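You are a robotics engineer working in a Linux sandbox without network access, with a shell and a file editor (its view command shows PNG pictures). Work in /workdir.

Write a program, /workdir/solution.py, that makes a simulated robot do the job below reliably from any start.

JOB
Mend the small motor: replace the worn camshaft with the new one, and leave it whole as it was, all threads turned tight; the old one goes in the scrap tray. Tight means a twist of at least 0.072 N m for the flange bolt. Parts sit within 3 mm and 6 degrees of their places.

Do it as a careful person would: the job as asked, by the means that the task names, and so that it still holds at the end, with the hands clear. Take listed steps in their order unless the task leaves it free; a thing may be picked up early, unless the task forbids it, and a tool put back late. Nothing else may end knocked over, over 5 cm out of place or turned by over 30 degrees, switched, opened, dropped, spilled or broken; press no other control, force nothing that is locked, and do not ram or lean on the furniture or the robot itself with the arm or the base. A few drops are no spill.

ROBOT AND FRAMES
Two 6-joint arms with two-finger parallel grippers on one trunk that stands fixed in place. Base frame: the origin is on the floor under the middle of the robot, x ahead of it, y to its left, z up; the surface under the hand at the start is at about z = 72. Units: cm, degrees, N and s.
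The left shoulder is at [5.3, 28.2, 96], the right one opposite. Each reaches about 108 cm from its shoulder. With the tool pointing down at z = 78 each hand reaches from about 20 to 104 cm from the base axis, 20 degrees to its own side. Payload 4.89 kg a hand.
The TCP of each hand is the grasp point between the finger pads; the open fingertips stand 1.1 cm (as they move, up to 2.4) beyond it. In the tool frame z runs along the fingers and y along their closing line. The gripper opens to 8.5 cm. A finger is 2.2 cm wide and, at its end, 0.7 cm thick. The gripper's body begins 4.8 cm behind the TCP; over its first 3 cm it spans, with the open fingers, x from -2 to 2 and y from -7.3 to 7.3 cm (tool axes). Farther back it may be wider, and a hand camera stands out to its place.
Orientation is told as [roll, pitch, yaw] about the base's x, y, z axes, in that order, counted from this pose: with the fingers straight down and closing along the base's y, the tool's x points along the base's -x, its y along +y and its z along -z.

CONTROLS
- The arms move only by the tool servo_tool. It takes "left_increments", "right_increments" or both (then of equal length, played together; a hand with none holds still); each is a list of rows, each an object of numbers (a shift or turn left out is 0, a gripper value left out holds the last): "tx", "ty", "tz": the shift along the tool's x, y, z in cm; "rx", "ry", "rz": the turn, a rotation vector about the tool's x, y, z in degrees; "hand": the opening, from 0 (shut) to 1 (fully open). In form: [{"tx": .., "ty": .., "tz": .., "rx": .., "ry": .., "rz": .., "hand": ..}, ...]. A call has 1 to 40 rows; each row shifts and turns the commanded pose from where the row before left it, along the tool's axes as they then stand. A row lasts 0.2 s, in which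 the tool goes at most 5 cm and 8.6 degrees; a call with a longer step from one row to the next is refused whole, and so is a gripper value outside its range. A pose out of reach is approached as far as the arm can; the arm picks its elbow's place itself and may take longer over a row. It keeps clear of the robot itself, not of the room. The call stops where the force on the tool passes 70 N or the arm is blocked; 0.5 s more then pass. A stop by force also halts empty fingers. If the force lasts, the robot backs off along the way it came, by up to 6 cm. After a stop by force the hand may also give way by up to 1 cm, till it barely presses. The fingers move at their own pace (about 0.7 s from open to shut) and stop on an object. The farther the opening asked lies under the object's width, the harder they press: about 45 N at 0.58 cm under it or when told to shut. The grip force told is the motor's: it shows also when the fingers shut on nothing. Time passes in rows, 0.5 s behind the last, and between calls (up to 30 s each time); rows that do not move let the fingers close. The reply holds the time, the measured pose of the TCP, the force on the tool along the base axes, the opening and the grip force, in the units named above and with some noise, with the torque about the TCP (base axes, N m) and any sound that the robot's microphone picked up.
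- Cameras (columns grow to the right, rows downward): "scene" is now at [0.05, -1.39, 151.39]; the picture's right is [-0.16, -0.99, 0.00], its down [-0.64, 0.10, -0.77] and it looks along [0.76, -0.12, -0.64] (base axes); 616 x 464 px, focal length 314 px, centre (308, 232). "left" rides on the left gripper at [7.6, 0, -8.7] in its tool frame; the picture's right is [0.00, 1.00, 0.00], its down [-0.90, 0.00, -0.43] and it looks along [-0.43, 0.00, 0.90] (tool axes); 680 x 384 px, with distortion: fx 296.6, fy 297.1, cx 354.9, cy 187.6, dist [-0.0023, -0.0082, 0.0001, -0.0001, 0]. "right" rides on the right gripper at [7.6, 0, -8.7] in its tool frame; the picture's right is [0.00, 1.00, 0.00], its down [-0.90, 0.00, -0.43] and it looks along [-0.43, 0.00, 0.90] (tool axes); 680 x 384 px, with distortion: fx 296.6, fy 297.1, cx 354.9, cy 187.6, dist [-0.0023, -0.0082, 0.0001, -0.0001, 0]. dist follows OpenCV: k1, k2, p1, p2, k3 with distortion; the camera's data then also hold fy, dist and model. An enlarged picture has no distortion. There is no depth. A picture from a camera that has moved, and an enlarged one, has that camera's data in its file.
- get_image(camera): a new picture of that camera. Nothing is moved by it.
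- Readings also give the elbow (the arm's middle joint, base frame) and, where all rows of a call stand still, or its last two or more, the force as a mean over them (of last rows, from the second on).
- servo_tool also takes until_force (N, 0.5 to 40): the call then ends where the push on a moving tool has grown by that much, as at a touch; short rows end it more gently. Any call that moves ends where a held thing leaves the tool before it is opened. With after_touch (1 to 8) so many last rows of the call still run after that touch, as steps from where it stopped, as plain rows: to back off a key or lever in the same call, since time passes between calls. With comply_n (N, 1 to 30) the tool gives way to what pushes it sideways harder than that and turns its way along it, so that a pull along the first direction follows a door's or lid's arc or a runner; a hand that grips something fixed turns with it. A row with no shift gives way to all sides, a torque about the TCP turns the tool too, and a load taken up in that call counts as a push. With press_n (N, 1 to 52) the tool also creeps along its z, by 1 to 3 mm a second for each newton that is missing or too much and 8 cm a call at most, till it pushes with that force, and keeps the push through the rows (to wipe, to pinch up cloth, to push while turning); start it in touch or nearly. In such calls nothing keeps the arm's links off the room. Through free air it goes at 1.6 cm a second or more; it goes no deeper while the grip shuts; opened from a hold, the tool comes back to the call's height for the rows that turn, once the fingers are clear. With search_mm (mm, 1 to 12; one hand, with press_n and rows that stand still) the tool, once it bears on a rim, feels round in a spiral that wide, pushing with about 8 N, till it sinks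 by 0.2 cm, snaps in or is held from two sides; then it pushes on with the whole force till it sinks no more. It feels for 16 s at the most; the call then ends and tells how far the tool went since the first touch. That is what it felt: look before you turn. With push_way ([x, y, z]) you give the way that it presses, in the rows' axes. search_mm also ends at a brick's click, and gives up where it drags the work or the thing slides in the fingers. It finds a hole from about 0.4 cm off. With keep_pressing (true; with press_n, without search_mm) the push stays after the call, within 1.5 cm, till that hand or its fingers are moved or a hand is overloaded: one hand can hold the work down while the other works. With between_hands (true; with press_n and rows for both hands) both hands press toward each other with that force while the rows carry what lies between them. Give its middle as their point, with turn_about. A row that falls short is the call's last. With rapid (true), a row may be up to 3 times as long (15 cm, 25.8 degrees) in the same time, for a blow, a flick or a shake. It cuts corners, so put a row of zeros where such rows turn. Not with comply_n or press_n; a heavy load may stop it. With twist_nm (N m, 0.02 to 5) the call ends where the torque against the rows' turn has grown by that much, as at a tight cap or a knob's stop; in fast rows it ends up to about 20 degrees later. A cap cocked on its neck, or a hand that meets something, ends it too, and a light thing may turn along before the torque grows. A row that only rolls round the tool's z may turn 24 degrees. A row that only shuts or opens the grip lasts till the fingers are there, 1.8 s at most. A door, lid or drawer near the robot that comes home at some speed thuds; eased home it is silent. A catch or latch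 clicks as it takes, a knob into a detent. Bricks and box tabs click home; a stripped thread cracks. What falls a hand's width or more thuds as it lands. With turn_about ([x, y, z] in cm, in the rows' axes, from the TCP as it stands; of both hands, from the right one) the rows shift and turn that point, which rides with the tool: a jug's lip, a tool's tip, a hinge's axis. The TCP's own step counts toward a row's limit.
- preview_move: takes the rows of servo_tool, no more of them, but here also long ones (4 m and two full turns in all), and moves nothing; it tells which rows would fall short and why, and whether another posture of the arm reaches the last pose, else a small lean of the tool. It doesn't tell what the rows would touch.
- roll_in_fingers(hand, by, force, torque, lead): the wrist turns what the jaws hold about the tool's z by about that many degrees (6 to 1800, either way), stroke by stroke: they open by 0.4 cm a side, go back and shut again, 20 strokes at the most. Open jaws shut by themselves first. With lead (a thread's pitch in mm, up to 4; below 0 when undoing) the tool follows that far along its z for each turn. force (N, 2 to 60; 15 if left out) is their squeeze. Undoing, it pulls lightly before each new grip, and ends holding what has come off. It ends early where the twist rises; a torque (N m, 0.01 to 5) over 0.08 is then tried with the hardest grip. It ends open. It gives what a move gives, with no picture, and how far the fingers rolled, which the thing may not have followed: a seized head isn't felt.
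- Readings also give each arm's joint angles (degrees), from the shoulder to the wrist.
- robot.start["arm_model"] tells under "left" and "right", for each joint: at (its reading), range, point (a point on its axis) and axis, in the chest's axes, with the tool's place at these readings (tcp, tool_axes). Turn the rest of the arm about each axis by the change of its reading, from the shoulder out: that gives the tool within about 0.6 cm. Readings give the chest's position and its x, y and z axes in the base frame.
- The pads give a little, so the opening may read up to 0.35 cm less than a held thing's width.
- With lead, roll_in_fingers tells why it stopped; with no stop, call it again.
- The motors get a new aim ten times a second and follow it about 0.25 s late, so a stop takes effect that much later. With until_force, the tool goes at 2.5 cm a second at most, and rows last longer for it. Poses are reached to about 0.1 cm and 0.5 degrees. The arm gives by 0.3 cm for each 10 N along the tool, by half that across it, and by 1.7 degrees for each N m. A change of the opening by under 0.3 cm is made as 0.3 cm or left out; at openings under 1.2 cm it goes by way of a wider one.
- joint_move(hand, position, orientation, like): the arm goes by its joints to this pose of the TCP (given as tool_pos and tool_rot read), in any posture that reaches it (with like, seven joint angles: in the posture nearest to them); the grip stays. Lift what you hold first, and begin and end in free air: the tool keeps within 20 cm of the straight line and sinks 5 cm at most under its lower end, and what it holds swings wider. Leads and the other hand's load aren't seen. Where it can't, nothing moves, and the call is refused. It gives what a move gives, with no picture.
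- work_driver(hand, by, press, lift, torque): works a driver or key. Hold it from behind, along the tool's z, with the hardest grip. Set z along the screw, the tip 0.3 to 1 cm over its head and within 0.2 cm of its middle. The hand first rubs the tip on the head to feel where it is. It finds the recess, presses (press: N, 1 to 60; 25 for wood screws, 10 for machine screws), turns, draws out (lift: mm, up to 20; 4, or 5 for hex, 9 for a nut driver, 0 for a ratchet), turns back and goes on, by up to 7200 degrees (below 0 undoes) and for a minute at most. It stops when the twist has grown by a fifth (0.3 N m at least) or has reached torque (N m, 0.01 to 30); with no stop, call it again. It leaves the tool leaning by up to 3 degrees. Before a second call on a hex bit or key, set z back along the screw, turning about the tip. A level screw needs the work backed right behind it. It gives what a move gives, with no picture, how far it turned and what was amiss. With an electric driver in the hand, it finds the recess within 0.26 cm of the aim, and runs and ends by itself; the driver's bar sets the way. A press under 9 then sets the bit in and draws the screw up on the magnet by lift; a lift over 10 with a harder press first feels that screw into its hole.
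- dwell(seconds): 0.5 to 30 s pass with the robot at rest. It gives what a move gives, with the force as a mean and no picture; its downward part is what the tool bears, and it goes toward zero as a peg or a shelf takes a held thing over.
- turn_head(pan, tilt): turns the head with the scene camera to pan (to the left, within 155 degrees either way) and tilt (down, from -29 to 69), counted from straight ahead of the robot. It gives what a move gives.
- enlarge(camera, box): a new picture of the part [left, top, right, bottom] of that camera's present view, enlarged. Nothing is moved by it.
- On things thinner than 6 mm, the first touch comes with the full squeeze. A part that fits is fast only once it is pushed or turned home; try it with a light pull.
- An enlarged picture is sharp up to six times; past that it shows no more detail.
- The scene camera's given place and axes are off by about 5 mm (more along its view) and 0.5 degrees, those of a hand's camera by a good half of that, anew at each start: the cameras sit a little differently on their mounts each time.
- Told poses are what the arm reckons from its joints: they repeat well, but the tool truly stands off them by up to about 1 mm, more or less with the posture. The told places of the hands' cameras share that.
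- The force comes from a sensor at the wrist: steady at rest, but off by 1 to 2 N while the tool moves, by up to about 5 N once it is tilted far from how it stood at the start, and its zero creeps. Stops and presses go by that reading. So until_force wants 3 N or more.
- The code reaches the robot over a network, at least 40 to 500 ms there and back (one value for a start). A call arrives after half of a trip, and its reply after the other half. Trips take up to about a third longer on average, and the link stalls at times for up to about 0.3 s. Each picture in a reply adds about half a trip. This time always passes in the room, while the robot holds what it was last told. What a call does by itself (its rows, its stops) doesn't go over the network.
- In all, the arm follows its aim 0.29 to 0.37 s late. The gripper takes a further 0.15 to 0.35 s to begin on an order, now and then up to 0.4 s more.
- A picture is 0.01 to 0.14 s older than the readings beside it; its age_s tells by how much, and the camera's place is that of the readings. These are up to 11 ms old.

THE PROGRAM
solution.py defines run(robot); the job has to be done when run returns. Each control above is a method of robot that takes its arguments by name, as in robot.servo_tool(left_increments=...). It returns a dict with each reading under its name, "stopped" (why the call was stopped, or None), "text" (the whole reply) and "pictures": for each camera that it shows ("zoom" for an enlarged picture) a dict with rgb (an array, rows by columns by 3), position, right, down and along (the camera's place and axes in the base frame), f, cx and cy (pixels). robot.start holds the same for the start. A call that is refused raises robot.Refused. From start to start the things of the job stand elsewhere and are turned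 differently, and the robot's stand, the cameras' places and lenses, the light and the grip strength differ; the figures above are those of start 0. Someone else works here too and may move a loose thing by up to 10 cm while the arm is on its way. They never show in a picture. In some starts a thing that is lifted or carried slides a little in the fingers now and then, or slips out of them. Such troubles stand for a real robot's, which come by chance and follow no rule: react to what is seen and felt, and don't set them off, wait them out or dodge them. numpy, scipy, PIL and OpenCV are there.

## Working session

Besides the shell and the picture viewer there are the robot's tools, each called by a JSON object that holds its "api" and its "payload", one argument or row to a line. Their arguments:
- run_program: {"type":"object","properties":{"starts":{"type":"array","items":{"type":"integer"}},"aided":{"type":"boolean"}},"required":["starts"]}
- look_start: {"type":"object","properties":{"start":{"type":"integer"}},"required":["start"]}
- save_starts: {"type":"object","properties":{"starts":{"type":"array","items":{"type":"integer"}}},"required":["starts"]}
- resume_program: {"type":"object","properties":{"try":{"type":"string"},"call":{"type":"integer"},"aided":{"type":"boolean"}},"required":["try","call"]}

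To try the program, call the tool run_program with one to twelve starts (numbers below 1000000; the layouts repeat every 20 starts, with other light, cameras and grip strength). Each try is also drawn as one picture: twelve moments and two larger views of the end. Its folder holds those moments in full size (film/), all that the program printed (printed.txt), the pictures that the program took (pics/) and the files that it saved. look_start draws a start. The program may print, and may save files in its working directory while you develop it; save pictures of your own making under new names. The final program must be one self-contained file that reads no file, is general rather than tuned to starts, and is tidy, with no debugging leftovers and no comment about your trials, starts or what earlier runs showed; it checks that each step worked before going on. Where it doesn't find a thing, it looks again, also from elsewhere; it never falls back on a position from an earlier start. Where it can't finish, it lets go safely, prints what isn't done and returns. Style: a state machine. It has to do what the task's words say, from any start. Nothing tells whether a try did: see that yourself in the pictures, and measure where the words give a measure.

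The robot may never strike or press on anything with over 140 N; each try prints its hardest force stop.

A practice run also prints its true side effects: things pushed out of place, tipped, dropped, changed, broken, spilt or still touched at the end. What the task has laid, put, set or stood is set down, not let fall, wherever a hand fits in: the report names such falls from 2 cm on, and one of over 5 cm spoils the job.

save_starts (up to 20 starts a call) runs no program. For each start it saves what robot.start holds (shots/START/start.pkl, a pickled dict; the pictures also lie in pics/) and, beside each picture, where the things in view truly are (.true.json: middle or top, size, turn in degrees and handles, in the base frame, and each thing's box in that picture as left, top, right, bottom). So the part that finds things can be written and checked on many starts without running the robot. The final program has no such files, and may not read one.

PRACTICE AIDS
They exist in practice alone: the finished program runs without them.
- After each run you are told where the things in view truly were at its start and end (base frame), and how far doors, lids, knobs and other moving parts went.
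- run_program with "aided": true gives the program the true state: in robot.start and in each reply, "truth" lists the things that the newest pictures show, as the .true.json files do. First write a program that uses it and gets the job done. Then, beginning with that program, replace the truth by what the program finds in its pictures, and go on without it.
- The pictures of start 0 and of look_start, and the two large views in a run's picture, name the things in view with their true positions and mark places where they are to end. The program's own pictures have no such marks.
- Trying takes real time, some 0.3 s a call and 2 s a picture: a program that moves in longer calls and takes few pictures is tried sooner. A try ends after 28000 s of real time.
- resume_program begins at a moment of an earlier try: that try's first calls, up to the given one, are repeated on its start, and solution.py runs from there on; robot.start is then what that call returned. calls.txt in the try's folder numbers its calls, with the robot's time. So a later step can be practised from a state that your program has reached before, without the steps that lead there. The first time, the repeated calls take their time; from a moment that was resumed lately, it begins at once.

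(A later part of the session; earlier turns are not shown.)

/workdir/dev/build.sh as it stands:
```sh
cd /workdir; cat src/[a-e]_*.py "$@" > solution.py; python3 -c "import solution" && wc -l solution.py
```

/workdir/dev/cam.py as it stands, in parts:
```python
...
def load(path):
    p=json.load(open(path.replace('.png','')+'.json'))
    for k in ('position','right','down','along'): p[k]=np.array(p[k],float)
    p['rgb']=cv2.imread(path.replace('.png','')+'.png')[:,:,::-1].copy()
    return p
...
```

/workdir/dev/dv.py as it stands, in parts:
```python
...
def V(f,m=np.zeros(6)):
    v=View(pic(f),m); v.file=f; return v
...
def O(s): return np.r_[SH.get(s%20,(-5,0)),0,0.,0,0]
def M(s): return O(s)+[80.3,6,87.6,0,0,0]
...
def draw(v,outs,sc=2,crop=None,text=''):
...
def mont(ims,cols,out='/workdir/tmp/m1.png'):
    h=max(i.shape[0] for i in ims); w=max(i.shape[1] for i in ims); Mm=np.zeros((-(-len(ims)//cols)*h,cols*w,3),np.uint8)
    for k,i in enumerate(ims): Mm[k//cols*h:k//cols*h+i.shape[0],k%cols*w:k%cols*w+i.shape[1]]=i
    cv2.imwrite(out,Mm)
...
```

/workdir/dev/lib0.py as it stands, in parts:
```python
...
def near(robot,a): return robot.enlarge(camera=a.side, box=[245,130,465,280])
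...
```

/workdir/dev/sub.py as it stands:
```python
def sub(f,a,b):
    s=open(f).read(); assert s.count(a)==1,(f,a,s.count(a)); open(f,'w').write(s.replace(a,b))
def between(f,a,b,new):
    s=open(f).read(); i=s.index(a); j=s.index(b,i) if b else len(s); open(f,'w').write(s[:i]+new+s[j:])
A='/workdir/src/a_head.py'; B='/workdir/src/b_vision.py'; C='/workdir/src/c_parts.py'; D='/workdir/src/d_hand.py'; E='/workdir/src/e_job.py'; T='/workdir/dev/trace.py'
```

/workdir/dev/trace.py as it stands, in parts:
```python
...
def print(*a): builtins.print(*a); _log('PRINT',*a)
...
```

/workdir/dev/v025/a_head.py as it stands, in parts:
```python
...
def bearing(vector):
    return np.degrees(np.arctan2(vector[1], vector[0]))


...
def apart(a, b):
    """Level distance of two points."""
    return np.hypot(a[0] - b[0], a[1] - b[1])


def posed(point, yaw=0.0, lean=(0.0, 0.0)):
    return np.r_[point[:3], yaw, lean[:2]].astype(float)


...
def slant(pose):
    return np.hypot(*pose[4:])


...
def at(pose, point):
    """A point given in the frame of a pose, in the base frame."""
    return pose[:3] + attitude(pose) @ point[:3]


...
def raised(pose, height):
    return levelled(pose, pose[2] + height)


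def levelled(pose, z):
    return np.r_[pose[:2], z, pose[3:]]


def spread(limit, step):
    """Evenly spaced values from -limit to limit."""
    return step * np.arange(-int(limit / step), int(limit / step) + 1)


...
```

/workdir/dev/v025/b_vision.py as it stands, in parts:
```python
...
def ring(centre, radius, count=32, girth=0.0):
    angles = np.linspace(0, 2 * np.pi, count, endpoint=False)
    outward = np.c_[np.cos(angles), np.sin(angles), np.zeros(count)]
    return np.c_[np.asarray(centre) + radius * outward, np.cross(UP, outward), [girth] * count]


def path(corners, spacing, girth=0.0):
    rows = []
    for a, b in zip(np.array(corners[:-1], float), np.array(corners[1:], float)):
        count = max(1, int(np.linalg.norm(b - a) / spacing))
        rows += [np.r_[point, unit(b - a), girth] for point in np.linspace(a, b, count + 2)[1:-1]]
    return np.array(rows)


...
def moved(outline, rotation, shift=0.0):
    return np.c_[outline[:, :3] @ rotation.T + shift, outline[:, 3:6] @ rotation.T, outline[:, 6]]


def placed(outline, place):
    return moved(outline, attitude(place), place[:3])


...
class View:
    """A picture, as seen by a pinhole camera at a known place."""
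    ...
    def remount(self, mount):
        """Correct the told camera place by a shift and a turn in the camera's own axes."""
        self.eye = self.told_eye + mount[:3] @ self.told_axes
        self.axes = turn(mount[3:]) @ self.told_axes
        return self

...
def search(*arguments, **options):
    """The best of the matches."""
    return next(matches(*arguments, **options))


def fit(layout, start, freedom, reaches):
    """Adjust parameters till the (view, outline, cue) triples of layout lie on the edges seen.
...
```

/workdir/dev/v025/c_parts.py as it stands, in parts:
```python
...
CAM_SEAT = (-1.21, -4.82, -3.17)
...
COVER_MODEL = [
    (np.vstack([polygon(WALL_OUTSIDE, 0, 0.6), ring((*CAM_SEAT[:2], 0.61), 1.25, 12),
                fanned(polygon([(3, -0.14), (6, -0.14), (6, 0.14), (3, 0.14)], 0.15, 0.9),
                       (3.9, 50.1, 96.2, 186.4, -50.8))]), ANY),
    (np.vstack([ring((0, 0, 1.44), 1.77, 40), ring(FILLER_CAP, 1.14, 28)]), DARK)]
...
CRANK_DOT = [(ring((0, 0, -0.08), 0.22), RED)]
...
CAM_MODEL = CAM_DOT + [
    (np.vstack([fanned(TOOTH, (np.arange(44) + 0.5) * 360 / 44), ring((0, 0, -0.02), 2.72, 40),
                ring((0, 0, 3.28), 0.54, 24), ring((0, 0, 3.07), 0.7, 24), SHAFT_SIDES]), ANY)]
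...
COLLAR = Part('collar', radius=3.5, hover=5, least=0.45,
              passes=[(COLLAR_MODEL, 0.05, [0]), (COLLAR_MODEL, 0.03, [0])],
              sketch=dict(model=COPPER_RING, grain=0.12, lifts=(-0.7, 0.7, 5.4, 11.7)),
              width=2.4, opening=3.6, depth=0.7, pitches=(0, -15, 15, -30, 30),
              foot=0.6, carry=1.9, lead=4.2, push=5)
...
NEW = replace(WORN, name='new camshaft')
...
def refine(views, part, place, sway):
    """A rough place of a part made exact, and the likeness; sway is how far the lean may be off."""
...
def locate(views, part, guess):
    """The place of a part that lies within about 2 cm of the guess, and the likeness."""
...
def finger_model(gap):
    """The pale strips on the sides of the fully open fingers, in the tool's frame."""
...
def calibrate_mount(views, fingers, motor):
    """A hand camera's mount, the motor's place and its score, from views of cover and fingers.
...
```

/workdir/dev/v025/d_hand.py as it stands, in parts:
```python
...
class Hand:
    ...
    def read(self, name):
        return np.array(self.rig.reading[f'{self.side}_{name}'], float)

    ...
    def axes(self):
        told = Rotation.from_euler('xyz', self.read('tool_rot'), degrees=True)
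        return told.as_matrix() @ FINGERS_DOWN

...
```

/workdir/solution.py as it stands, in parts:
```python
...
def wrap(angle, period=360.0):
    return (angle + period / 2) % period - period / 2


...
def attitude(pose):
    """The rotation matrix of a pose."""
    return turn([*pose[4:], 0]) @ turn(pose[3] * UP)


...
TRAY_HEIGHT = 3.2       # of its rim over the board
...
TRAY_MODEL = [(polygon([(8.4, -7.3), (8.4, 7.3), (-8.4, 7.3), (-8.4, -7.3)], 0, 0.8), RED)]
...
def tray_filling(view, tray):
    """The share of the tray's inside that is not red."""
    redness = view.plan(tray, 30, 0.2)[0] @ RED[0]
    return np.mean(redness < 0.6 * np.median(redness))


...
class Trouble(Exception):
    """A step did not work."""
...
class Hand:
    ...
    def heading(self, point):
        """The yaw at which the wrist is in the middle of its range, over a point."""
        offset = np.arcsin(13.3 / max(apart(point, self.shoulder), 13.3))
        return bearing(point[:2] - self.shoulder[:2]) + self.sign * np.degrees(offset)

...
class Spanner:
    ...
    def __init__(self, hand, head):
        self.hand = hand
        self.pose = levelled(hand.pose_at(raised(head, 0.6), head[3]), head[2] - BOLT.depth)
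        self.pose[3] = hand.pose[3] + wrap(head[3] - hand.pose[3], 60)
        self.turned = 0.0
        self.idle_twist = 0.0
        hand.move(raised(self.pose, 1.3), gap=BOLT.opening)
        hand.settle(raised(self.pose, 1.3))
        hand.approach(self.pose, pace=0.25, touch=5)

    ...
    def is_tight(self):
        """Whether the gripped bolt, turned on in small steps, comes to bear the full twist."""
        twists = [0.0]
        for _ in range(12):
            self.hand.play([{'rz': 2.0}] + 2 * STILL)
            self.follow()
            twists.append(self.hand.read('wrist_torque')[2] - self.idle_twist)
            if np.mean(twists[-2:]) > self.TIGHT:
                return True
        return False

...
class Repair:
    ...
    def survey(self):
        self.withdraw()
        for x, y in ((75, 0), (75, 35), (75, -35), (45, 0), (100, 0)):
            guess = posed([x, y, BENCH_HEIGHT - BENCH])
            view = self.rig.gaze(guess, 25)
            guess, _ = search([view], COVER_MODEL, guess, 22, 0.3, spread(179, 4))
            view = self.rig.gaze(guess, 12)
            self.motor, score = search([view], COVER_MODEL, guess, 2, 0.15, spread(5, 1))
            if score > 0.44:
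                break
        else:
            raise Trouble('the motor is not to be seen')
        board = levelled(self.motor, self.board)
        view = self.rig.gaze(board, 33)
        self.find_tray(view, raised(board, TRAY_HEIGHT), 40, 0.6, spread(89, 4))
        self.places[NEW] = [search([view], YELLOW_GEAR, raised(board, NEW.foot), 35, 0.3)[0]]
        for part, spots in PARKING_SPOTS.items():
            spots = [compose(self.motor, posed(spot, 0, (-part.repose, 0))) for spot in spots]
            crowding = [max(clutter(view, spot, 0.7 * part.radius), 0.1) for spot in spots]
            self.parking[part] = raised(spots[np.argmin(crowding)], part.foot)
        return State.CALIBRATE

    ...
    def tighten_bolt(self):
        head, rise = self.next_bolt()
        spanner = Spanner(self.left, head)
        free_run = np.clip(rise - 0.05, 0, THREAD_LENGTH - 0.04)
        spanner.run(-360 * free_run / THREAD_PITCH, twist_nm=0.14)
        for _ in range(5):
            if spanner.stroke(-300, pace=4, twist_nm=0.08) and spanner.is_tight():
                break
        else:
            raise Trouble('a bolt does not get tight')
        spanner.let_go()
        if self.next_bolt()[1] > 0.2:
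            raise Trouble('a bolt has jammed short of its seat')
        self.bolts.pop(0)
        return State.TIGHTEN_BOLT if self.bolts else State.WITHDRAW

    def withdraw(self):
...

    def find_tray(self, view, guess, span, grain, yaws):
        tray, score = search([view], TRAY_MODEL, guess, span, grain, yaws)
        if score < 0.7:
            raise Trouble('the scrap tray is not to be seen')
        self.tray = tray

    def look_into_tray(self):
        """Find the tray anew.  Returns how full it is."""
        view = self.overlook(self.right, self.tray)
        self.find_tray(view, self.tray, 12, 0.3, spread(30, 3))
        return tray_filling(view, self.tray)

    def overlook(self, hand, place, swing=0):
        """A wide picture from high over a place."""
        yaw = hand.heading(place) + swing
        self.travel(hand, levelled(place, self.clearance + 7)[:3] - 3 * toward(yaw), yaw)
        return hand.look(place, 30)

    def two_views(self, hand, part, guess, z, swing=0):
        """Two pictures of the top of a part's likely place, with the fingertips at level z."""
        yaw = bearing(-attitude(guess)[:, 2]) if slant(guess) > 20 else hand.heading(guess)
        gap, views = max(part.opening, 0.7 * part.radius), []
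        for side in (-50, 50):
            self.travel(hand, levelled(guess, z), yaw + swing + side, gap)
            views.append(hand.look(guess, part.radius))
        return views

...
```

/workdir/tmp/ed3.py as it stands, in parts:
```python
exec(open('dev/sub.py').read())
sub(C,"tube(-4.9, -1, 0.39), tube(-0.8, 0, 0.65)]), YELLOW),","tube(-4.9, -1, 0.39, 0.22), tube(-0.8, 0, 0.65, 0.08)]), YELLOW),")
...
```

{"api": "run_program", "payload": {
  "starts": [120,121,122,123,124,125,126,130,132,134,135,139]
}}

```text
start 120: the program ran to its end; ended at 1445 s after 675 calls; force stops 0; side effects: none; picture: runs/025_start120/film.png
truly, at the start (base frame, cm): new camshaft middle [75.5, -17.5, 78.7], turned 10.0 degrees; side cover middle [80.4, 5.0, 87.4], turned -90.0 degrees; flange bolt middle [72.8, 12.7, 86.1], turned -90.0 degrees; flange bolt middle [88.0, 1.8, 86.1], turned -90.0 degrees; flange bolt middle [86.1, 14.1, 86.1], turned -90.0 degrees; scrap tray top [91.5, -23.2, 73.9], turned -90.0 degrees; small motor middle [81.5, 2.4, 82.7], turned -90.0 degrees
truly, at the end (base frame, cm): side cover middle [80.4, 4.9, 87.4], turned -90.0 degrees; flange bolt middle [72.8, 12.6, 86.1], turned -133.0 degrees; flange bolt middle [76.5, -4.1, 86.1], turned -114.0 degrees; flange bolt middle [88.0, 1.7, 86.1], turned -152.0 degrees; flange bolt middle [86.1, 14.0, 86.1], turned 123.0 degrees; worn camshaft middle [91.9, -23.5, 76.5], turned -106.0 degrees; scrap tray top [91.5, -23.2, 73.9], turned -90.0 degrees
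The motor is mended.

start 121: the program ran to its end; ended at 1432 s after 701 calls; force stops 0; side effects: none; picture: runs/025_start121/film.png
truly, at the start (base frame, cm): new camshaft middle [65.5, -12.5, 78.7], turned 10.0 degrees; side cover middle [70.4, 10.0, 87.4], turned -90.0 degrees; flange bolt middle [62.8, 17.6, 86.1], turned -90.0 degrees; flange bolt middle [66.5, 0.9, 86.1], turned -90.0 degrees; flange bolt middle [78.0, 6.8, 86.1], turned -90.0 degrees; flange bolt middle [76.1, 19.1, 86.1], turned -90.0 degrees; scrap tray top [81.5, -18.2, 73.9], turned -90.0 degrees; wire brush middle [74.0, -35.0, 74.0], turned -6.0 degrees; scrap tray middle [81.5, -18.2, 75.1], turned -90.0 degrees; small motor middle [71.5, 7.4, 82.7], turned -90.0 degrees
truly, at the end (base frame, cm): side cover middle [70.4, 9.9, 87.4], turned -90.0 degrees; flange bolt middle [62.7, 17.6, 86.1], turned -100.0 degrees; flange bolt middle [66.5, 0.9, 86.1], turned -4.0 degrees; flange bolt middle [77.9, 6.8, 86.1], turned 121.0 degrees; flange bolt middle [76.0, 19.0, 86.1], turned -157.0 degrees; worn camshaft middle [81.7, -18.2, 76.5], turned -105.0 degrees; scrap tray top [81.5, -18.2, 73.9], turned -90.0 degrees; rubber mallet middle [58.0, -66.0, 74.9], turned -2.0 degrees
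The motor is mended.

start 122: the program ran to its end; ended at 1512 s after 698 calls; force stops 0; side effects: none; picture: runs/025_start122/film.png
truly, at the start (base frame, cm): new camshaft middle [70.5, -17.5, 78.7], turned 10.0 degrees; side cover middle [75.4, 5.0, 87.4], turned -90.0 degrees; flange bolt middle [67.8, 12.6, 86.1], turned -90.0 degrees; flange bolt middle [71.5, -4.1, 86.1], turned -90.0 degrees; flange bolt middle [83.0, 1.8, 86.1], turned -90.0 degrees; flange bolt middle [81.1, 14.1, 86.1], turned -90.0 degrees; scrap tray top [86.5, -23.2, 73.9], turned -90.0 degrees; small motor middle [76.5, 2.4, 82.7], turned -90.0 degrees; wire brush middle [79.0, -40.0, 74.0], turned -6.0 degrees; scrap tray middle [86.5, -23.2, 75.1], turned -90.0 degrees
truly, at the end (base frame, cm): side cover middle [75.4, 5.0, 87.4], turned -90.0 degrees; flange bolt middle [67.8, 12.6, 86.1], turned -84.0 degrees; flange bolt middle [71.5, -4.1, 86.1], turned -68.0 degrees; flange bolt middle [83.0, 1.8, 86.1], turned -86.0 degrees; flange bolt middle [81.1, 14.0, 86.1], turned -59.0 degrees; worn camshaft middle [86.4, -23.2, 76.5], turned -149.0 degrees; scrap tray top [86.5, -23.2, 73.9], turned -90.0 degrees
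The motor is mended.

start 123: the program ran to its end; ended at 1418 s after 671 calls; force stops 0; side effects: none; picture: runs/025_start123/film.png
truly, at the start (base frame, cm): new camshaft middle [70.5, -17.5, 78.7], turned 10.0 degrees; side cover middle [75.4, 5.0, 87.4], turned -90.0 degrees; flange bolt middle [67.8, 12.6, 86.1], turned -90.0 degrees; flange bolt middle [83.0, 1.8, 86.1], turned -90.0 degrees; flange bolt middle [81.1, 14.1, 86.1], turned -90.0 degrees; scrap tray top [86.5, -23.2, 73.9], turned -90.0 degrees; small motor middle [76.5, 2.4, 82.7], turned -90.0 degrees
truly, at the end (base frame, cm): side cover middle [75.3, 5.0, 87.4], turned -90.0 degrees; flange bolt middle [67.8, 12.6, 86.1], turned -124.0 degrees; flange bolt middle [71.5, -4.1, 86.1], turned -101.0 degrees; flange bolt middle [82.9, 1.8, 86.1], turned 117.0 degrees; flange bolt middle [81.1, 14.0, 86.1], turned -162.0 degrees; worn camshaft middle [86.5, -23.2, 76.5], turned -94.0 degrees; scrap tray top [86.5, -23.2, 73.9], turned -90.0 degrees
The motor is mended.

start 124: the program ran to its end; ended at 1635 s after 771 calls; force stops 0; side effects: none; picture: runs/025_start124/film.png
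truly, at the start (base frame, cm): new camshaft middle [70.5, -17.5, 78.7], turned 10.0 degrees; side cover middle [75.4, 5.0, 87.4], turned -90.0 degrees; flange bolt middle [67.8, 12.7, 86.1], turned -90.0 degrees; flange bolt middle [71.5, -4.1, 86.1], turned -90.0 degrees; flange bolt middle [83.0, 1.8, 86.1], turned -90.0 degrees; flange bolt middle [81.1, 14.1, 86.1], turned -90.0 degrees; scrap tray top [86.5, -23.2, 73.9], turned -90.0 degrees; small motor middle [76.5, 2.4, 82.7], turned -90.0 degrees; 12 mm tee wrench middle [97.7, 53.2, 78.2], turned -92.0 degrees; spanner middle [97.2, 50.0, 77.8], turned 178.0 degrees; engine board middle [81.5, 3.0, 74.4], turned -90.0 degrees
truly, at the end (base frame, cm): side cover middle [75.4, 5.0, 87.4], turned -90.0 degrees; flange bolt middle [67.8, 12.7, 86.1], turned -128.0 degrees; flange bolt middle [71.5, -4.0, 86.1], turned 178.0 degrees; flange bolt middle [83.0, 1.8, 86.1], turned -116.0 degrees; flange bolt middle [81.1, 14.1, 86.1], turned -176.0 degrees; worn camshaft middle [86.9, -23.2, 76.5], turned -108.0 degrees; scrap tray top [86.5, -23.2, 73.9], turned -90.0 degrees
Trying to fit the new camshaft: the new camshaft is not home in its seat.
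Trying to fit the new camshaft: the new camshaft is not home in its seat.
The motor is mended.

start 125: the program ran to its end; ended at 1405 s after 680 calls; force stops 0; side effects: none; picture: runs/025_start125/film.png
truly, at the start (base frame, cm): new camshaft middle [70.5, -17.5, 78.7], turned 10.0 degrees; side cover middle [75.4, 5.0, 87.4], turned -90.0 degrees; flange bolt middle [67.8, 12.6, 86.1], turned -90.0 degrees; flange bolt middle [71.5, -4.1, 86.1], turned -90.0 degrees; flange bolt middle [81.1, 14.1, 86.1], turned -90.0 degrees; scrap tray top [86.5, -23.2, 73.9], turned -90.0 degrees; small motor middle [76.5, 2.4, 82.7], turned -90.0 degrees
truly, at the end (base frame, cm): side cover middle [75.4, 4.9, 87.4], turned -90.0 degrees; flange bolt middle [67.8, 12.6, 86.1], turned -143.0 degrees; flange bolt middle [71.5, -4.1, 86.1], turned -114.0 degrees; flange bolt middle [83.0, 1.7, 86.1], turned -133.0 degrees; flange bolt middle [81.1, 14.0, 86.1], turned -109.0 degrees; worn camshaft middle [86.9, -23.5, 76.5], turned -109.0 degrees; scrap tray top [86.5, -23.2, 73.9], turned -90.0 degrees
The motor is mended.

start 126: the program ran to its end; ended at 1461 s after 725 calls; force stops 0; side effects: none; picture: runs/025_start126/film.png
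truly, at the start (base frame, cm): new camshaft middle [70.5, -17.5, 78.7], turned 10.0 degrees; side cover middle [75.4, 5.0, 87.4], turned -90.0 degrees; flange bolt middle [67.8, 12.6, 86.1], turned -90.0 degrees; flange bolt middle [71.5, -4.1, 86.1], turned -90.0 degrees; flange bolt middle [81.1, 14.1, 86.1], turned -90.0 degrees; scrap tray top [86.5, -23.2, 73.9], turned -90.0 degrees
truly, at the end (base frame, cm): side cover middle [75.4, 5.0, 87.4], turned -90.0 degrees; flange bolt middle [67.8, 12.6, 86.1], turned -101.0 degrees; flange bolt middle [71.5, -4.1, 86.1], turned -117.0 degrees; flange bolt middle [83.0, 1.8, 86.1], turned 170.0 degrees; flange bolt middle [81.1, 14.1, 86.1], turned 83.0 degrees; worn camshaft middle [86.7, -23.2, 76.5], turned -100.0 degrees; scrap tray top [86.5, -23.2, 73.9], turned -90.0 degrees
Trying to put the thrust collar back: the collar is no longer where it was.
The motor is mended.

start 130: the program ran to its end; ended at 1672 s after 703 calls; force stops 0; side effects: none; picture: runs/025_start130/film.png
truly, at the start (base frame, cm): new camshaft middle [65.5, -12.5, 78.7], turned 10.0 degrees; side cover middle [70.4, 10.0, 87.4], turned -90.0 degrees; flange bolt middle [62.8, 17.6, 86.1], turned -90.0 degrees; flange bolt middle [66.5, 0.9, 86.1], turned -90.0 degrees; flange bolt middle [78.0, 6.8, 86.1], turned -90.0 degrees; flange bolt middle [76.1, 19.1, 86.1], turned -90.0 degrees; scrap tray top [81.5, -18.2, 73.9], turned -90.0 degrees; wire brush middle [74.0, -35.0, 74.0], turned -6.0 degrees; scrap tray middle [81.5, -18.2, 75.1], turned -90.0 degrees; small motor middle [71.5, 7.4, 82.7], turned -90.0 degrees; 12 mm tee wrench middle [92.8, 58.2, 78.2], turned -92.0 degrees
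truly, at the end (base frame, cm): side cover middle [70.4, 10.1, 87.4], turned -90.0 degrees; flange bolt middle [62.8, 17.7, 86.1], turned 113.0 degrees; flange bolt middle [66.5, 1.0, 86.1], turned 102.0 degrees; flange bolt middle [78.0, 6.8, 86.1], turned -165.0 degrees; flange bolt middle [76.1, 19.1, 86.1], turned 155.0 degrees; worn camshaft middle [81.7, -18.2, 76.5], turned -105.0 degrees; scrap tray top [81.5, -18.2, 73.9], turned -90.0 degrees; rubber mallet middle [58.0, -66.0, 74.9], turned -2.0 degrees
Trying to fit the new camshaft: the new camshaft slipped out of the fingers.
The motor is mended.

start 132: the program ran to its end; ended at 1616 s after 688 calls; force stops 0; side effects: none; picture: runs/025_start132/film.png
truly, at the start (base frame, cm): new camshaft middle [70.5, -17.5, 78.7], turned 10.0 degrees; side cover middle [75.4, 5.0, 87.4], turned -90.0 degrees; flange bolt middle [67.8, 12.6, 86.1], turned -90.0 degrees; flange bolt middle [71.5, -4.1, 86.1], turned -90.0 degrees; flange bolt middle [83.0, 1.8, 86.1], turned -90.0 degrees; flange bolt middle [81.1, 14.1, 86.1], turned -90.0 degrees; scrap tray top [86.5, -23.2, 73.9], turned -90.0 degrees; wire brush middle [79.0, -40.0, 74.0], turned -6.0 degrees; scrap tray middle [86.5, -23.2, 75.1], turned -90.0 degrees; scrubbing brush middle [88.7, -53.0, 76.2], turned 5.0 degrees; small motor middle [76.5, 2.4, 82.7], turned -90.0 degrees
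truly, at the end (base frame, cm): side cover middle [75.4, 5.0, 87.4], turned -90.0 degrees; flange bolt middle [67.8, 12.6, 86.1], turned -77.0 degrees; flange bolt middle [71.5, -4.1, 86.1], turned -83.0 degrees; flange bolt middle [83.0, 1.8, 86.1], turned -122.0 degrees; flange bolt middle [81.1, 14.0, 86.1], turned 133.0 degrees; worn camshaft middle [86.9, -23.1, 76.5], turned -106.0 degrees; scrap tray top [86.5, -23.2, 73.9], turned -90.0 degrees
The motor is mended.

start 134: the program ran to its end; ended at 1400 s after 685 calls; force stops 0; side effects: none; picture: runs/025_start134/film.png
truly, at the start (base frame, cm): new camshaft middle [75.5, -17.5, 78.7], turned 10.0 degrees; side cover middle [80.4, 5.0, 87.4], turned -90.0 degrees; flange bolt middle [76.5, -4.1, 86.1], turned -90.0 degrees; flange bolt middle [88.0, 1.8, 86.1], turned -90.0 degrees; flange bolt middle [86.1, 14.1, 86.1], turned -90.0 degrees; scrap tray top [91.5, -23.2, 73.9], turned -90.0 degrees; wire brush middle [84.0, -40.0, 74.0], turned -6.0 degrees; small motor middle [81.5, 2.4, 82.7], turned -90.0 degrees; scrap tray middle [91.5, -23.2, 75.1], turned -90.0 degrees; scrubbing brush middle [93.7, -53.0, 76.2], turned 5.0 degrees
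truly, at the end (base frame, cm): side cover middle [80.4, 4.9, 87.4], turned -90.0 degrees; flange bolt middle [72.8, 12.6, 86.1], turned 180.0 degrees; flange bolt middle [76.5, -4.1, 86.1], turned -142.0 degrees; flange bolt middle [88.0, 1.7, 86.1], turned -148.0 degrees; flange bolt middle [86.1, 14.0, 86.1], turned 52.0 degrees; worn camshaft middle [91.5, -23.3, 76.5], turned -108.0 degrees; scrap tray top [91.5, -23.2, 73.9], turned -90.0 degrees
The motor is mended.

start 135: the program ran to its end; ended at 1470 s after 695 calls; force stops 0; side effects: none; picture: runs/025_start135/film.png
truly, at the start (base frame, cm): new camshaft middle [70.5, -22.5, 78.7], turned 10.0 degrees; side cover middle [75.4, 0.0, 87.4], turned -90.0 degrees; flange bolt middle [67.8, 7.6, 86.1], turned -90.0 degrees; flange bolt middle [71.5, -9.1, 86.1], turned -90.0 degrees; flange bolt middle [83.0, -3.2, 86.1], turned -90.0 degrees; flange bolt middle [81.1, 9.1, 86.1], turned -90.0 degrees; scrap tray top [86.5, -28.2, 73.9], turned -90.0 degrees; small motor middle [76.5, -2.6, 82.7], turned -90.0 degrees; wire brush middle [79.0, -45.0, 74.0], turned -6.0 degrees; scrap tray middle [86.5, -28.2, 75.1], turned -90.0 degrees; engine board middle [81.5, -2.0, 74.4], turned -90.0 degrees
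truly, at the end (base frame, cm): side cover middle [75.4, 0.0, 87.4], turned -90.0 degrees; flange bolt middle [67.8, 7.6, 86.1], turned -149.0 degrees; flange bolt middle [71.5, -9.1, 86.1], turned -135.0 degrees; flange bolt middle [83.0, -3.2, 86.1], turned 96.0 degrees; flange bolt middle [81.1, 9.0, 86.1], turned 47.0 degrees; worn camshaft middle [86.3, -28.4, 76.5], turned -91.0 degrees; scrap tray top [86.5, -28.2, 73.9], turned -90.0 degrees
The motor is mended.

start 139: the program ran to its end; ended at 1463 s after 681 calls; force stops 0; side effects: none; picture: runs/025_start139/film.png
truly, at the start (base frame, cm): new camshaft middle [65.5, -22.5, 78.7], turned 10.0 degrees; side cover middle [70.4, 0.0, 87.4], turned -90.0 degrees; flange bolt middle [62.8, 7.6, 86.1], turned -90.0 degrees; flange bolt middle [66.5, -9.1, 86.1], turned -90.0 degrees; flange bolt middle [76.1, 9.1, 86.1], turned -90.0 degrees; scrap tray top [81.5, -28.2, 73.9], turned -90.0 degrees; small motor middle [71.5, -2.6, 82.7], turned -90.0 degrees
truly, at the end (base frame, cm): side cover middle [70.4, 0.0, 87.4], turned -90.0 degrees; flange bolt middle [62.8, 7.6, 86.1], turned -99.0 degrees; flange bolt middle [66.5, -9.1, 86.1], turned 172.0 degrees; flange bolt middle [78.0, -3.2, 86.1], turned 149.0 degrees; flange bolt middle [76.1, 9.0, 86.1], turned -28.0 degrees; worn camshaft middle [81.6, -28.3, 76.5], turned -101.0 degrees; scrap tray top [81.5, -28.2, 73.9], turned -90.0 degrees
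The motor is mended.
```

```bash
cd /workdir && cat > dev/inside.py <<'E'
exec(open('/workdir/dev/dv.py').read())
run=sys.argv[1]; ims=[]
for d in sorted(glob.glob(f'runs/{run}_*')):
    s=int(d.split('start')[1]); seat=posed(at(M(s),CAM_SEAT),76)
    fs=sorted(glob.glob(d+'/pics/*_zoom.png'),key=lambda f:int(os.path.basename(f).split('_')[0])); near=[]
    for f in fs:
        j=json.load(open(f[:-4]+'.json'))
        if apart(j['position'],seat)<8.3 and apart(j['position'],seat)>7 and 103<j['position'][2]<105.2: near.append(f)
    vs=[V(f) for f in near[-2:]]
    p,a=locate(vs,NEW,seat); c,b=locate(vs,COLLAR,raised(p,.89)); dot,sc=search(vs[1:],CRANK_DOT,levelled(M(s),p[2]),2,.03)
    print(s,'cam yaw %.1f slant %.0f (%.1f) collar over gear %.2f off %.2f (%.1f)'%(p[3],slant(p),a,c[2]-p[2],apart(c,p),b))
    ims.append(draw(vs[0],[ring(p[:3]+[.3,1,0],3.2,4)],crop=200,text=str(s)))
mont(ims,6)
E
python3 dev/inside.py 025
cat > tmp/t8.py <<'E'
exec(open('/workdir/dev/dv.py').read())
s=124; d='runs/025_start124'; seat=posed(at(M(s),CAM_SEAT),76); ims=[]
fs=sorted(glob.glob(d+'/pics/*_zoom.png')+glob.glob(d+'/pics/*_right.png'),key=lambda f:int(os.path.basename(f).split('_')[0]))
for f in fs:
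    j=json.load(open(f[:-4]+'.json'))
    if 7<apart(j['position'],seat)<8.3 and j['position'][2]<107.2 and int(os.path.basename(f).split('_')[0])>300:
        v=V(f); p,a=refine([v],NEW,seat,0); dot,sc=search([v],CRANK_DOT,levelled(M(s),84.43),2,.03)
        ims.append(draw(v,[ring(seat[:3]+[.3,1,0],3.6,4)],crop=200,text='%s z%.1f y%.1f'%(os.path.basename(f)[:3],j['position'][2],p[3])))
mont(ims[:18],6,'tmp/m2.png')
E
python3 tmp/t8.py
```

```text
120 cam yaw -112.5 slant 14 (0.0) collar over gear -0.23 off 3.04 (0.0)
121 cam yaw -112.5 slant 14 (0.0) collar over gear -0.23 off 3.04 (0.0)
122 cam yaw -112.5 slant 14 (0.0) collar over gear -0.23 off 3.04 (0.0)
123 cam yaw -112.5 slant 14 (0.0) collar over gear -0.23 off 3.04 (0.0)
124 cam yaw 75.0 slant 0 (0.9) collar over gear 1.11 off 0.89 (0.6)
125 cam yaw -112.5 slant 14 (0.0) collar over gear -0.23 off 3.04 (0.0)
126 cam yaw -112.5 slant 14 (0.0) collar over gear -0.23 off 3.04 (0.0)
130 cam yaw -112.5 slant 14 (0.0) collar over gear -0.23 off 3.04 (0.0)
132 cam yaw -112.5 slant 14 (0.0) collar over gear -0.23 off 3.04 (0.0)
134 cam yaw -112.5 slant 14 (0.0) collar over gear -0.23 off 3.04 (0.0)
135 cam yaw 87.1 slant 7 (0.8) collar over gear 2.07 off 0.12 (1.1)
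139 cam yaw 76.3 slant 0 (1.7) collar over gear 1.02 off 0.05 (1.1)
```

View /workdir/tmp/m1.png

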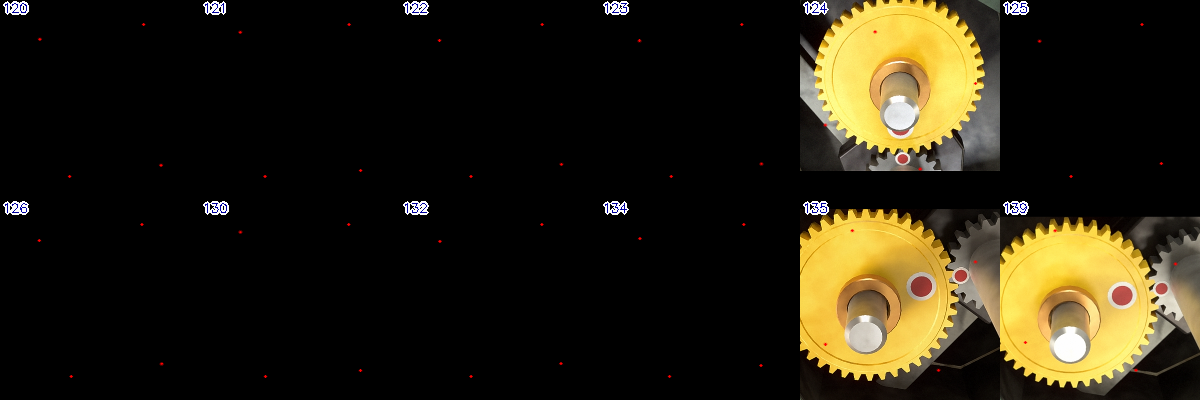

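View /workdir/tmp/m2.png

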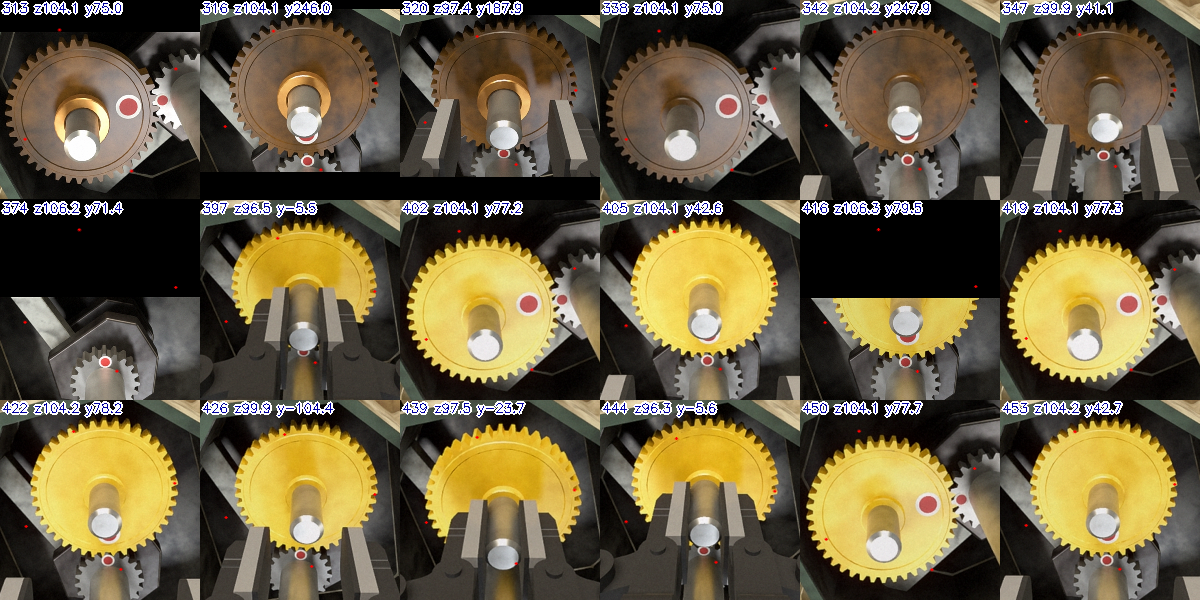

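```bash
cd /workdir && cat >> dev/dv.py <<'E'
def num(f): return int(os.path.basename(f).split('_')[0])
def allpics(d): return sorted((f for f in glob.glob(d+'/pics/*.png') if num(f)),key=num)
def recal(d,s,h='right'):
    fs=[f for f in allpics(d) if f.endswith(h+'.png')][:3]; vs=[V(f) for f in fs]
    j=json.load(open(d+f'/pics/000_{h}.json')) if os.path.exists(d+f'/pics/000_{h}.json') else None
    def layout(x): return [(v.remount(x[4:]),placed(o,posed(x,x[3])),c) for v in vs for o,c in COVER_MODEL]
    m,_=search(vs,COVER_MODEL,M(s),1.5,.15,[0],spread(1,.5))
    x=fit(layout,np.r_[m[:4],np.zeros(6)],[1,1,.3,3]+[.3]*6,(.6,.5,.4,.3,.2,.15,.1,.1)); return x[4:],posed(x,x[3])
def aims(f,p):
    j=json.load(open(f[:-4]+'.json')); l=(p[:3]-j['position'])@np.array([j[k] for k in('right','down','along')]).T
    u=l[:2]/l[2]*j['f']+[j['cx'],j['cy']]; sh=cv2.imread(f).shape
    return 7<apart(j['position'],p)<8.3 and abs(u[0]/sh[1]-.5)<.1 and abs(u[1]/sh[0]-.5)<.13, j['position'][2]
E
cat > dev/inside.py <<'E'
exec(open('/workdir/dev/dv.py').read())
run=sys.argv[1]; ims=[]
for d in sorted(glob.glob(f'runs/{run}_*')):
    s=int(d.split('start')[1]); m,mo=recal(d,s); seat=posed(at(mo,CAM_SEAT),76)
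    near=[f for f in allpics(d) if 'zoom' in f and (a:=aims(f,seat))[0] and 103<a[1]<105.2]
    vs=[V(f,m) for f in near[-2:]]
    p,a=locate(vs,NEW,seat); c,b=locate(vs,COLLAR,raised(p,.89))
    prev=[locate([V(f,m) for f in near[k:k+2]],NEW,seat)[0] for k in range(2,len(near)-2,2)]
    print(s,'cam yaw %.1f slant %.0f (%.1f) collar over gear %.2f off %.2f (%.1f)'%(p[3],slant(p),a,c[2]-p[2],apart(c,p),b),'| earlier',' '.join('%.1f/%.2f/%.2f/%.0f'%(q[3],apart(q,seat),q[2]-seat[2],slant(q)) for q in prev),flush=True)
    ims.append(draw(vs[0],[ring(p[:3]+[.3,1,0],3.2,4)],crop=200,text=str(s)))
mont(ims,6)
E
python3 dev/inside.py 025
```

```text
120 cam yaw 76.4 slant 0 (1.9) collar over gear 0.77 off 0.05 (1.2) | earlier 76.0/0.05/0.05/0 76.6/0.06/0.05/0 76.5/0.06/0.04/0
121 cam yaw 77.7 slant 0 (1.9) collar over gear 0.78 off 0.08 (1.3) | earlier 76.2/0.06/0.07/0 75.6/0.06/0.11/0 75.8/0.05/0.10/0
122 cam yaw 50.4 slant 0 (1.7) collar over gear 0.80 off 0.04 (1.2) | earlier 108.1/0.06/0.05/0 76.3/0.08/0.02/0 75.9/0.07/0.09/0
123 cam yaw 77.7 slant 0 (1.8) collar over gear 0.73 off 0.05 (1.3) | earlier 76.7/0.05/0.05/0 78.5/0.03/0.05/0 77.0/0.01/0.05/0
124 cam yaw 67.5 slant 9 (1.1) collar over gear 1.28 off 0.45 (1.1) | earlier 126.5/0.21/-0.61/9 73.3/0.56/1.56/0 73.8/0.54/1.57/0 73.5/0.56/1.57/0 68.6/0.58/1.40/0 69.1/0.61/1.44/0 58.5/0.71/1.18/0
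125 cam yaw 76.7 slant 0 (1.9) collar over gear 0.77 off 0.07 (1.3) | earlier 76.9/0.02/0.05/0 76.5/0.05/0.09/0 76.3/0.05/0.05/0
126 cam yaw 76.2 slant 0 (2.0) collar over gear 0.84 off 0.06 (1.2) | earlier 76.9/0.06/0.04/0 77.4/0.01/0.06/0 77.2/0.02/0.03/0 76.0/0.02/0.06/0
130 cam yaw 76.2 slant 0 (1.9) collar over gear 0.68 off 0.05 (1.2) | earlier 76.5/0.02/0.07/0 75.9/0.06/0.09/0 75.1/0.06/0.07/0
132 cam yaw 76.4 slant 0 (1.8) collar over gear 0.78 off 0.08 (1.3) | earlier 76.6/0.02/0.06/0 77.1/0.03/0.09/0 76.0/0.05/0.06/0
134 cam yaw 75.1 slant 0 (1.9) collar over gear 0.79 off 0.06 (1.4) | earlier 77.0/0.03/0.06/0 75.6/0.03/0.07/0 76.6/0.03/0.05/0
135 cam yaw 74.8 slant 0 (1.9) collar over gear 0.75 off 0.07 (1.2) | earlier 76.7/0.04/0.06/0 75.6/0.08/0.03/0 75.9/0.09/-0.01/0
139 cam yaw 78.4 slant 0 (1.8) collar over gear 0.75 off 0.06 (1.3) | earlier 76.4/0.04/-0.02/0 78.4/0.08/0.07/0 78.3/0.08/0.07/0
```

View /workdir/tmp/m1.png

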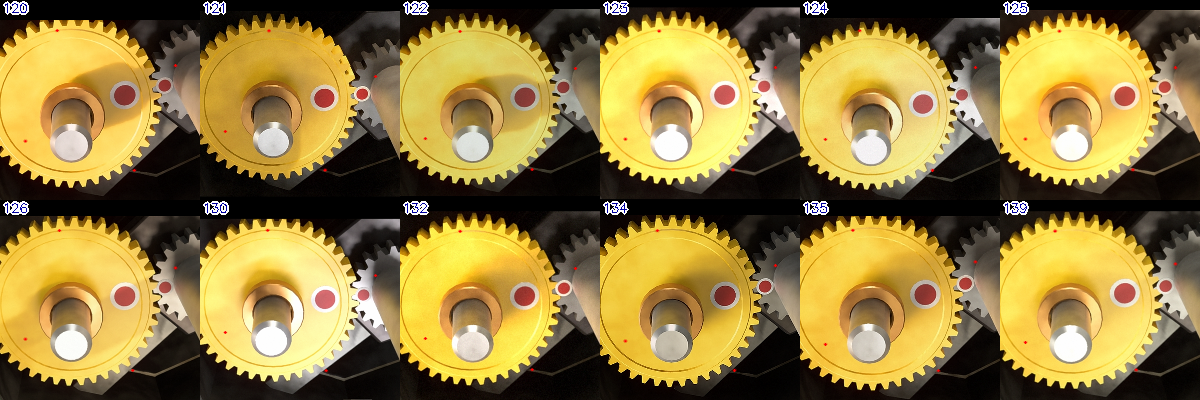

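```bash
cd /workdir && cat > tmp/t9.py <<'E'
exec(open('/workdir/dev/dv.py').read())
import shutil
os.makedirs('tmp/keep/up',exist_ok=True)
def fullcal(d,s,h='right'):
    fs=[f for f in allpics(d) if f.endswith(h+'.png')][:3]; vs=[V(f) for f in fs]
    # the three calibration poses are upright and known relative to each other: solve the camera's offset from the first picture
    j=json.load(open(glob.glob(d+f'/pics/000_{h}.json')[0])); return j
out=[]
for d in sorted(glob.glob('runs/025_*')):
    s=int(d.split('start')[1]); m,mo=recal(d,s); seat=posed(at(M(s),CAM_SEAT),76)
    near=[f for f in allpics(d) if 'zoom' in f and (a:=aims(f,seat))[0] and 103<a[1]<105.2]
    if s==124:
        vs=[V(f) for f in near[2:4]]
        p,_=search(vs,CAM_MODEL,seat,1,.035,[0],spread(1.5,.1))
        x=fit(lambda x:[(v.remount(x[4:]),placed(o,posed(x,x[3])),c) for v in vs for o,c in CAM_MODEL],np.r_[p[:4],np.zeros(6)],[.3,.3,.3,3]+[.2]*6,(.1,.08,.06)); m=x[4:]; seat=posed(x,76); print(seat,m)
    else: seat=posed(at(mo,CAM_SEAT),76)
    rack=posed(O(s)[:3]+[75.5,-17.5,80.2],10)
    rk=[f for f in allpics(d) if 'zoom' in f and (a:=aims(f,rack))[0] and a[1]>98][:2]
    for g,fs in [(seat,near[k:k+2]) for k in range(2,len(near)-2,2)]+[(rack,rk)]*(len(rk)==2):
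        hs=[]
        for f in fs:
            h=f'/workdir/tmp/keep/up/{s}_'+os.path.basename(f); shutil.copy(f,h); shutil.copy(f[:-3]+'json',h[:-3]+'json'); hs.append(h)
        out.append(dict(s=s,g=g,files=hs,m=m))
pickle.dump(out,open('tmp/ups.pkl','wb')); print(len(out))
_s,_f=search,fit
def search(*a,**k): r=_s(*a,**k); print('s%.0f/%.2f'%(r[0][3],r[1]),end=' '); return r
def fit(*a,**k): r=_f(*a,**k); print('f%.0f(%.1f,%.0f)'%(r[3],r[2],slant(r)),end=' '); return r
for o in out:
    if o['s'] in(122,124): print(o['s'],end=' '); locate([V(f,o['m']) for f in o['files']],NEW,o['g']); print()
E
python3 tmp/t9.py
```

```text
[73.908  1.545 85.61  76.     0.     0.   ] [-0.004  0.038  0.058  0.019 -0.001 -0.001]
46
122 s76/0.79 f76(84.7,2) s106/0.64 f105(84.8,2) s110/0.38 f110(84.8,0) s110/0.48 s110/0.80 f110(84.7,0) s105/0.65 f102(84.7,0) s108/0.49 f108(84.8,0) s108/0.48 
122 s76/0.84 f76(84.6,1) s81/0.69 f73(84.8,2) s73/0.47 f73(84.8,2) s73/0.49 s73/0.84 f73(84.7,0) s73/0.68 f74(84.7,0) s77/0.53 f76(84.8,0) s76/0.53 
122 s76/0.85 f76(84.8,1) s81/0.68 f76(85.1,2) s73/0.48 f74(84.8,1) s74/0.50 s74/0.86 f74(84.7,0) s74/0.68 f74(84.8,0) s77/0.52 f76(84.9,0) s76/0.55 
122 s10/0.75 f10(80.6,1) s15/0.73 f12(80.6,2) s9/0.51 f10(80.6,0) s10/0.58 s10/0.77 f10(80.6,0) s15/0.73 f11(80.6,0) s9/0.58 f10(80.7,0) s10/0.58 
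124 s76/0.55 f76(85.4,2) s71/0.52 f73(85.8,3) s82/0.31 f82(85.6,3) s82/0.31 s82/0.54 f82(85.4,0) s77/0.48 f69(85.5,0) s67/0.37 f67(85.6,0) s67/0.36 
124 s76/0.70 f76(85.4,2) s76/0.64 f70(85.4,2) s70/0.33 f70(85.6,2) s70/0.31 s70/0.71 f70(85.4,0) s75/0.63 f71(85.4,0) s69/0.32 f70(85.5,0) s70/0.29 
124 s76/0.69 f76(85.3,2) s76/0.64 f69(85.3,2) s71/0.33 f71(85.6,3) s71/0.32 s71/0.69 f71(85.4,0) s76/0.62 f76(85.9,0) s70/0.30 f70(85.6,0) s70/0.30 
124 s76/0.71 f76(85.4,1) s76/0.64 f71(85.4,2) s74/0.33 f74(85.6,2) s74/0.32 s74/0.72 f74(85.5,0) s79/0.64 f79(86.1,0) s72/0.27 f72(85.9,0) s72/0.27 
124 s76/0.70 f76(85.4,1) s76/0.63 f74(85.8,2) s74/0.32 f74(85.8,3) s74/0.32 s74/0.71 f74(85.3,0) s79/0.64 f75(85.8,0) s69/0.32 f70(85.5,0) s70/0.30 
124 s76/0.71 f76(85.4,1) s76/0.64 f67(85.4,1) s70/0.33 f70(85.3,2) s70/0.33 s70/0.71 f70(85.3,0) s65/0.63 f65(85.3,0) s66/0.37 f67(85.5,0) s67/0.34 
124 s76/0.71 f76(85.4,1) s71/0.65 f65(85.4,1) s67/0.35 f67(85.7,2) s67/0.34 s67/0.69 f67(85.4,0) s62/0.65 f65(85.4,0) s66/0.37 f67(85.5,0) s67/0.33 
```

{"api": "save_starts", "payload": {
  "starts": [124]
}}

```text
shots/124: start.pkl, pics/000_scene.true.json, pics/000_right.true.json, pics/000_left.true.json
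```

```bash
cd /workdir && cat >> dev/dv.py <<'E'
def truecal(d,s,h='right'):
    st=pickle.load(open(f'/workdir/shots/{s}/start.pkl','rb')); v0=View(st['pictures'][h],np.zeros(6))
    A0=Rotation.from_euler('xyz',st[h+'_tool_rot'],degrees=True).as_matrix()@np.diag([-1.,1,-1])
    eye=(v0.eye-st[h+'_tool_pos'])@A0; ax=v0.axes@A0
    vs=[V(f) for f in allpics(d) if f.endswith(h+'.png')][:3]; fg=[]
    for v in vs:
        A=v.told_axes.T@ax; fg.append([(moved(o,A,v.told_eye-A@eye),c) for o,c in finger_model(8.5)])
    return calibrate_mount(vs,fg,M(s))
E
cat > tmp/t10.py <<'E'
exec(open('/workdir/dev/dv.py').read())
s=124; d='runs/025_start124'; m,mo,sc=truecal(d,s); print(m,mo,sc); print(truecal(d,s,'left'))
seat=posed(at(mo,CAM_SEAT),76)
near=[f for f in allpics(d) if 'zoom' in f and (a:=aims(f,seat))[0] and 103<a[1]<105.2]
for k in range(2,len(near),2):
    p,a=locate([V(f,m) for f in near[k:k+2]],NEW,seat); print(num(near[k]),(p-seat).round(2),round(a,2))
for f in allpics(d):
    j=json.load(open(f[:-4]+'.json'))
    if 'zoom' in f and 106<j['position'][2]<106.6 and 7<apart(j['position'],seat)<8.3:
        dot,sc=search([V(f,m)],CRANK_DOT,levelled(mo,seat[2]),2,.03); print(num(f),dot[:3],sc,bearing(dot-seat))
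E
python3 tmp/t10.py
```

```text
[-0.11  -0.229 -0.635 -0.28   0.389  0.279] [75.332  6.048 87.574  0.091  0.     0.   ] 0.6907003180642257
(array([-0.375, -0.021, -0.647,  0.165,  0.124,  0.062]), array([75.303,  6.101, 87.593, -0.175,  0.   ,  0.   ]), np.float64(0.6654489325564443))
338 [-0.02  0.04  0.03  0.27  0.    0.  ] 1.68
402 [0.01 0.13 0.02 4.03 0.   0.  ] 1.7
419 [0.   0.13 0.01 4.04 0.   0.  ] 1.68
450 [ 0.05  0.08 -0.    4.12  0.    0.  ] 1.65
466 [0.06 0.09 0.01 3.81 0.   0.  ] 1.7
489 [-0.02  0.    0.02 -1.09  0.    0.  ] 1.71
496 [-0.04 -0.01  0.08 -1.05  0.    0.  ] 1.75
529 [-0.03 -0.01  0.04 -0.17  0.    0.  ] 1.87
374 [75.032  4.788 84.404] 0.9940019249916077 75.78397636124262
416 [75.032  4.788 84.404] 0.9947472810745239 75.78397636124262
463 [75.032  4.818 84.404] 0.9944220781326294 75.89795395315264
```

```bash
cd /workdir && cat > tmp/ed.py <<'EOF'
exec(open('dev/sub.py').read())
sub(E,"""        yaw = bearing(-attitude(guess)[:, 2]) if slant(guess) > 20 else hand.heading(guess)
""","""        yaw = hand.heading(guess) + wrap(guess[3] - hand.heading(guess), 180)
        if slant(guess) > 20:
            yaw = bearing(-attitude(guess)[:, 2])
""")
between(E,"    def find_tray(","    def overlook(",'''    def look_into_tray(self):
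        """Find the tray anew.  Returns how full it is."""
        for swing, span in ((0, 12), (120, 25), (-120, 25)):
            view = self.overlook(self.right, self.tray, swing)
            tray, score = search([view], TRAY_MODEL, self.tray, span, 0.3, spread(89, 3))
            if score > 0.7:
                self.tray = tray
                return tray_filling(view, tray)
        raise Trouble('the scrap tray is not to be seen')

''')
sub(E,"""        self.find_tray(view, raised(board, TRAY_HEIGHT), 40, 0.6, spread(89, 4))
""","""        rim = raised(board, TRAY_HEIGHT)
        self.tray = search([view], TRAY_MODEL, rim, 40, 0.6, spread(89, 4))[0]
""")
sub(D,"""        self.idle_twist = 0.0
        hand.move""","""        self.twist = self.idle_twist = 0.0
        hand.move""")
sub(D,"""            if np.mean(twists[-2:]) > self.TIGHT:
""","""            self.twist = np.mean(twists[-2:])
            if self.twist > self.TIGHT:
""")
sub(E,"""short of its seat')
        self.bolts.pop(0)
""","""short of its seat')
        print(f'A bolt is tight at {spanner.twist:.2f} N m.')
        self.bolts.pop(0)
""")
EOF
python3 tmp/ed.py; sh dev/build.sh; awk 'length>100' solution.py
python3 - <<'E'
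import ast,re
s=open('/workdir/solution.py').read(); t=ast.parse(s)
names=set()
for n in ast.walk(t):
    if isinstance(n,(ast.FunctionDef,ast.ClassDef)): names.add(n.name)
    if isinstance(n,(ast.Import,ast.ImportFrom)): names|={a.asname or a.name for a in n.names}
for n in t.body:
    if isinstance(n,ast.Assign): names|={x.id for x in n.targets if isinstance(x,ast.Name)}
print('used once:',[n for n in names if len(re.findall(r'\b%s\b'%n,s))<2])
E
mkdir -p dev/v026; cp src/*.py dev/v026/; rm -rf runs/025_*/pics
```

```text
1357 solution.py
used once: ['fit_new', 'fit_cover', 'undo_bolt', 'scrap_worn', 'tighten_bolt', 'fit_collar', 'calibrate', 'survey', 'remove_collar', 'remove_cover']
```

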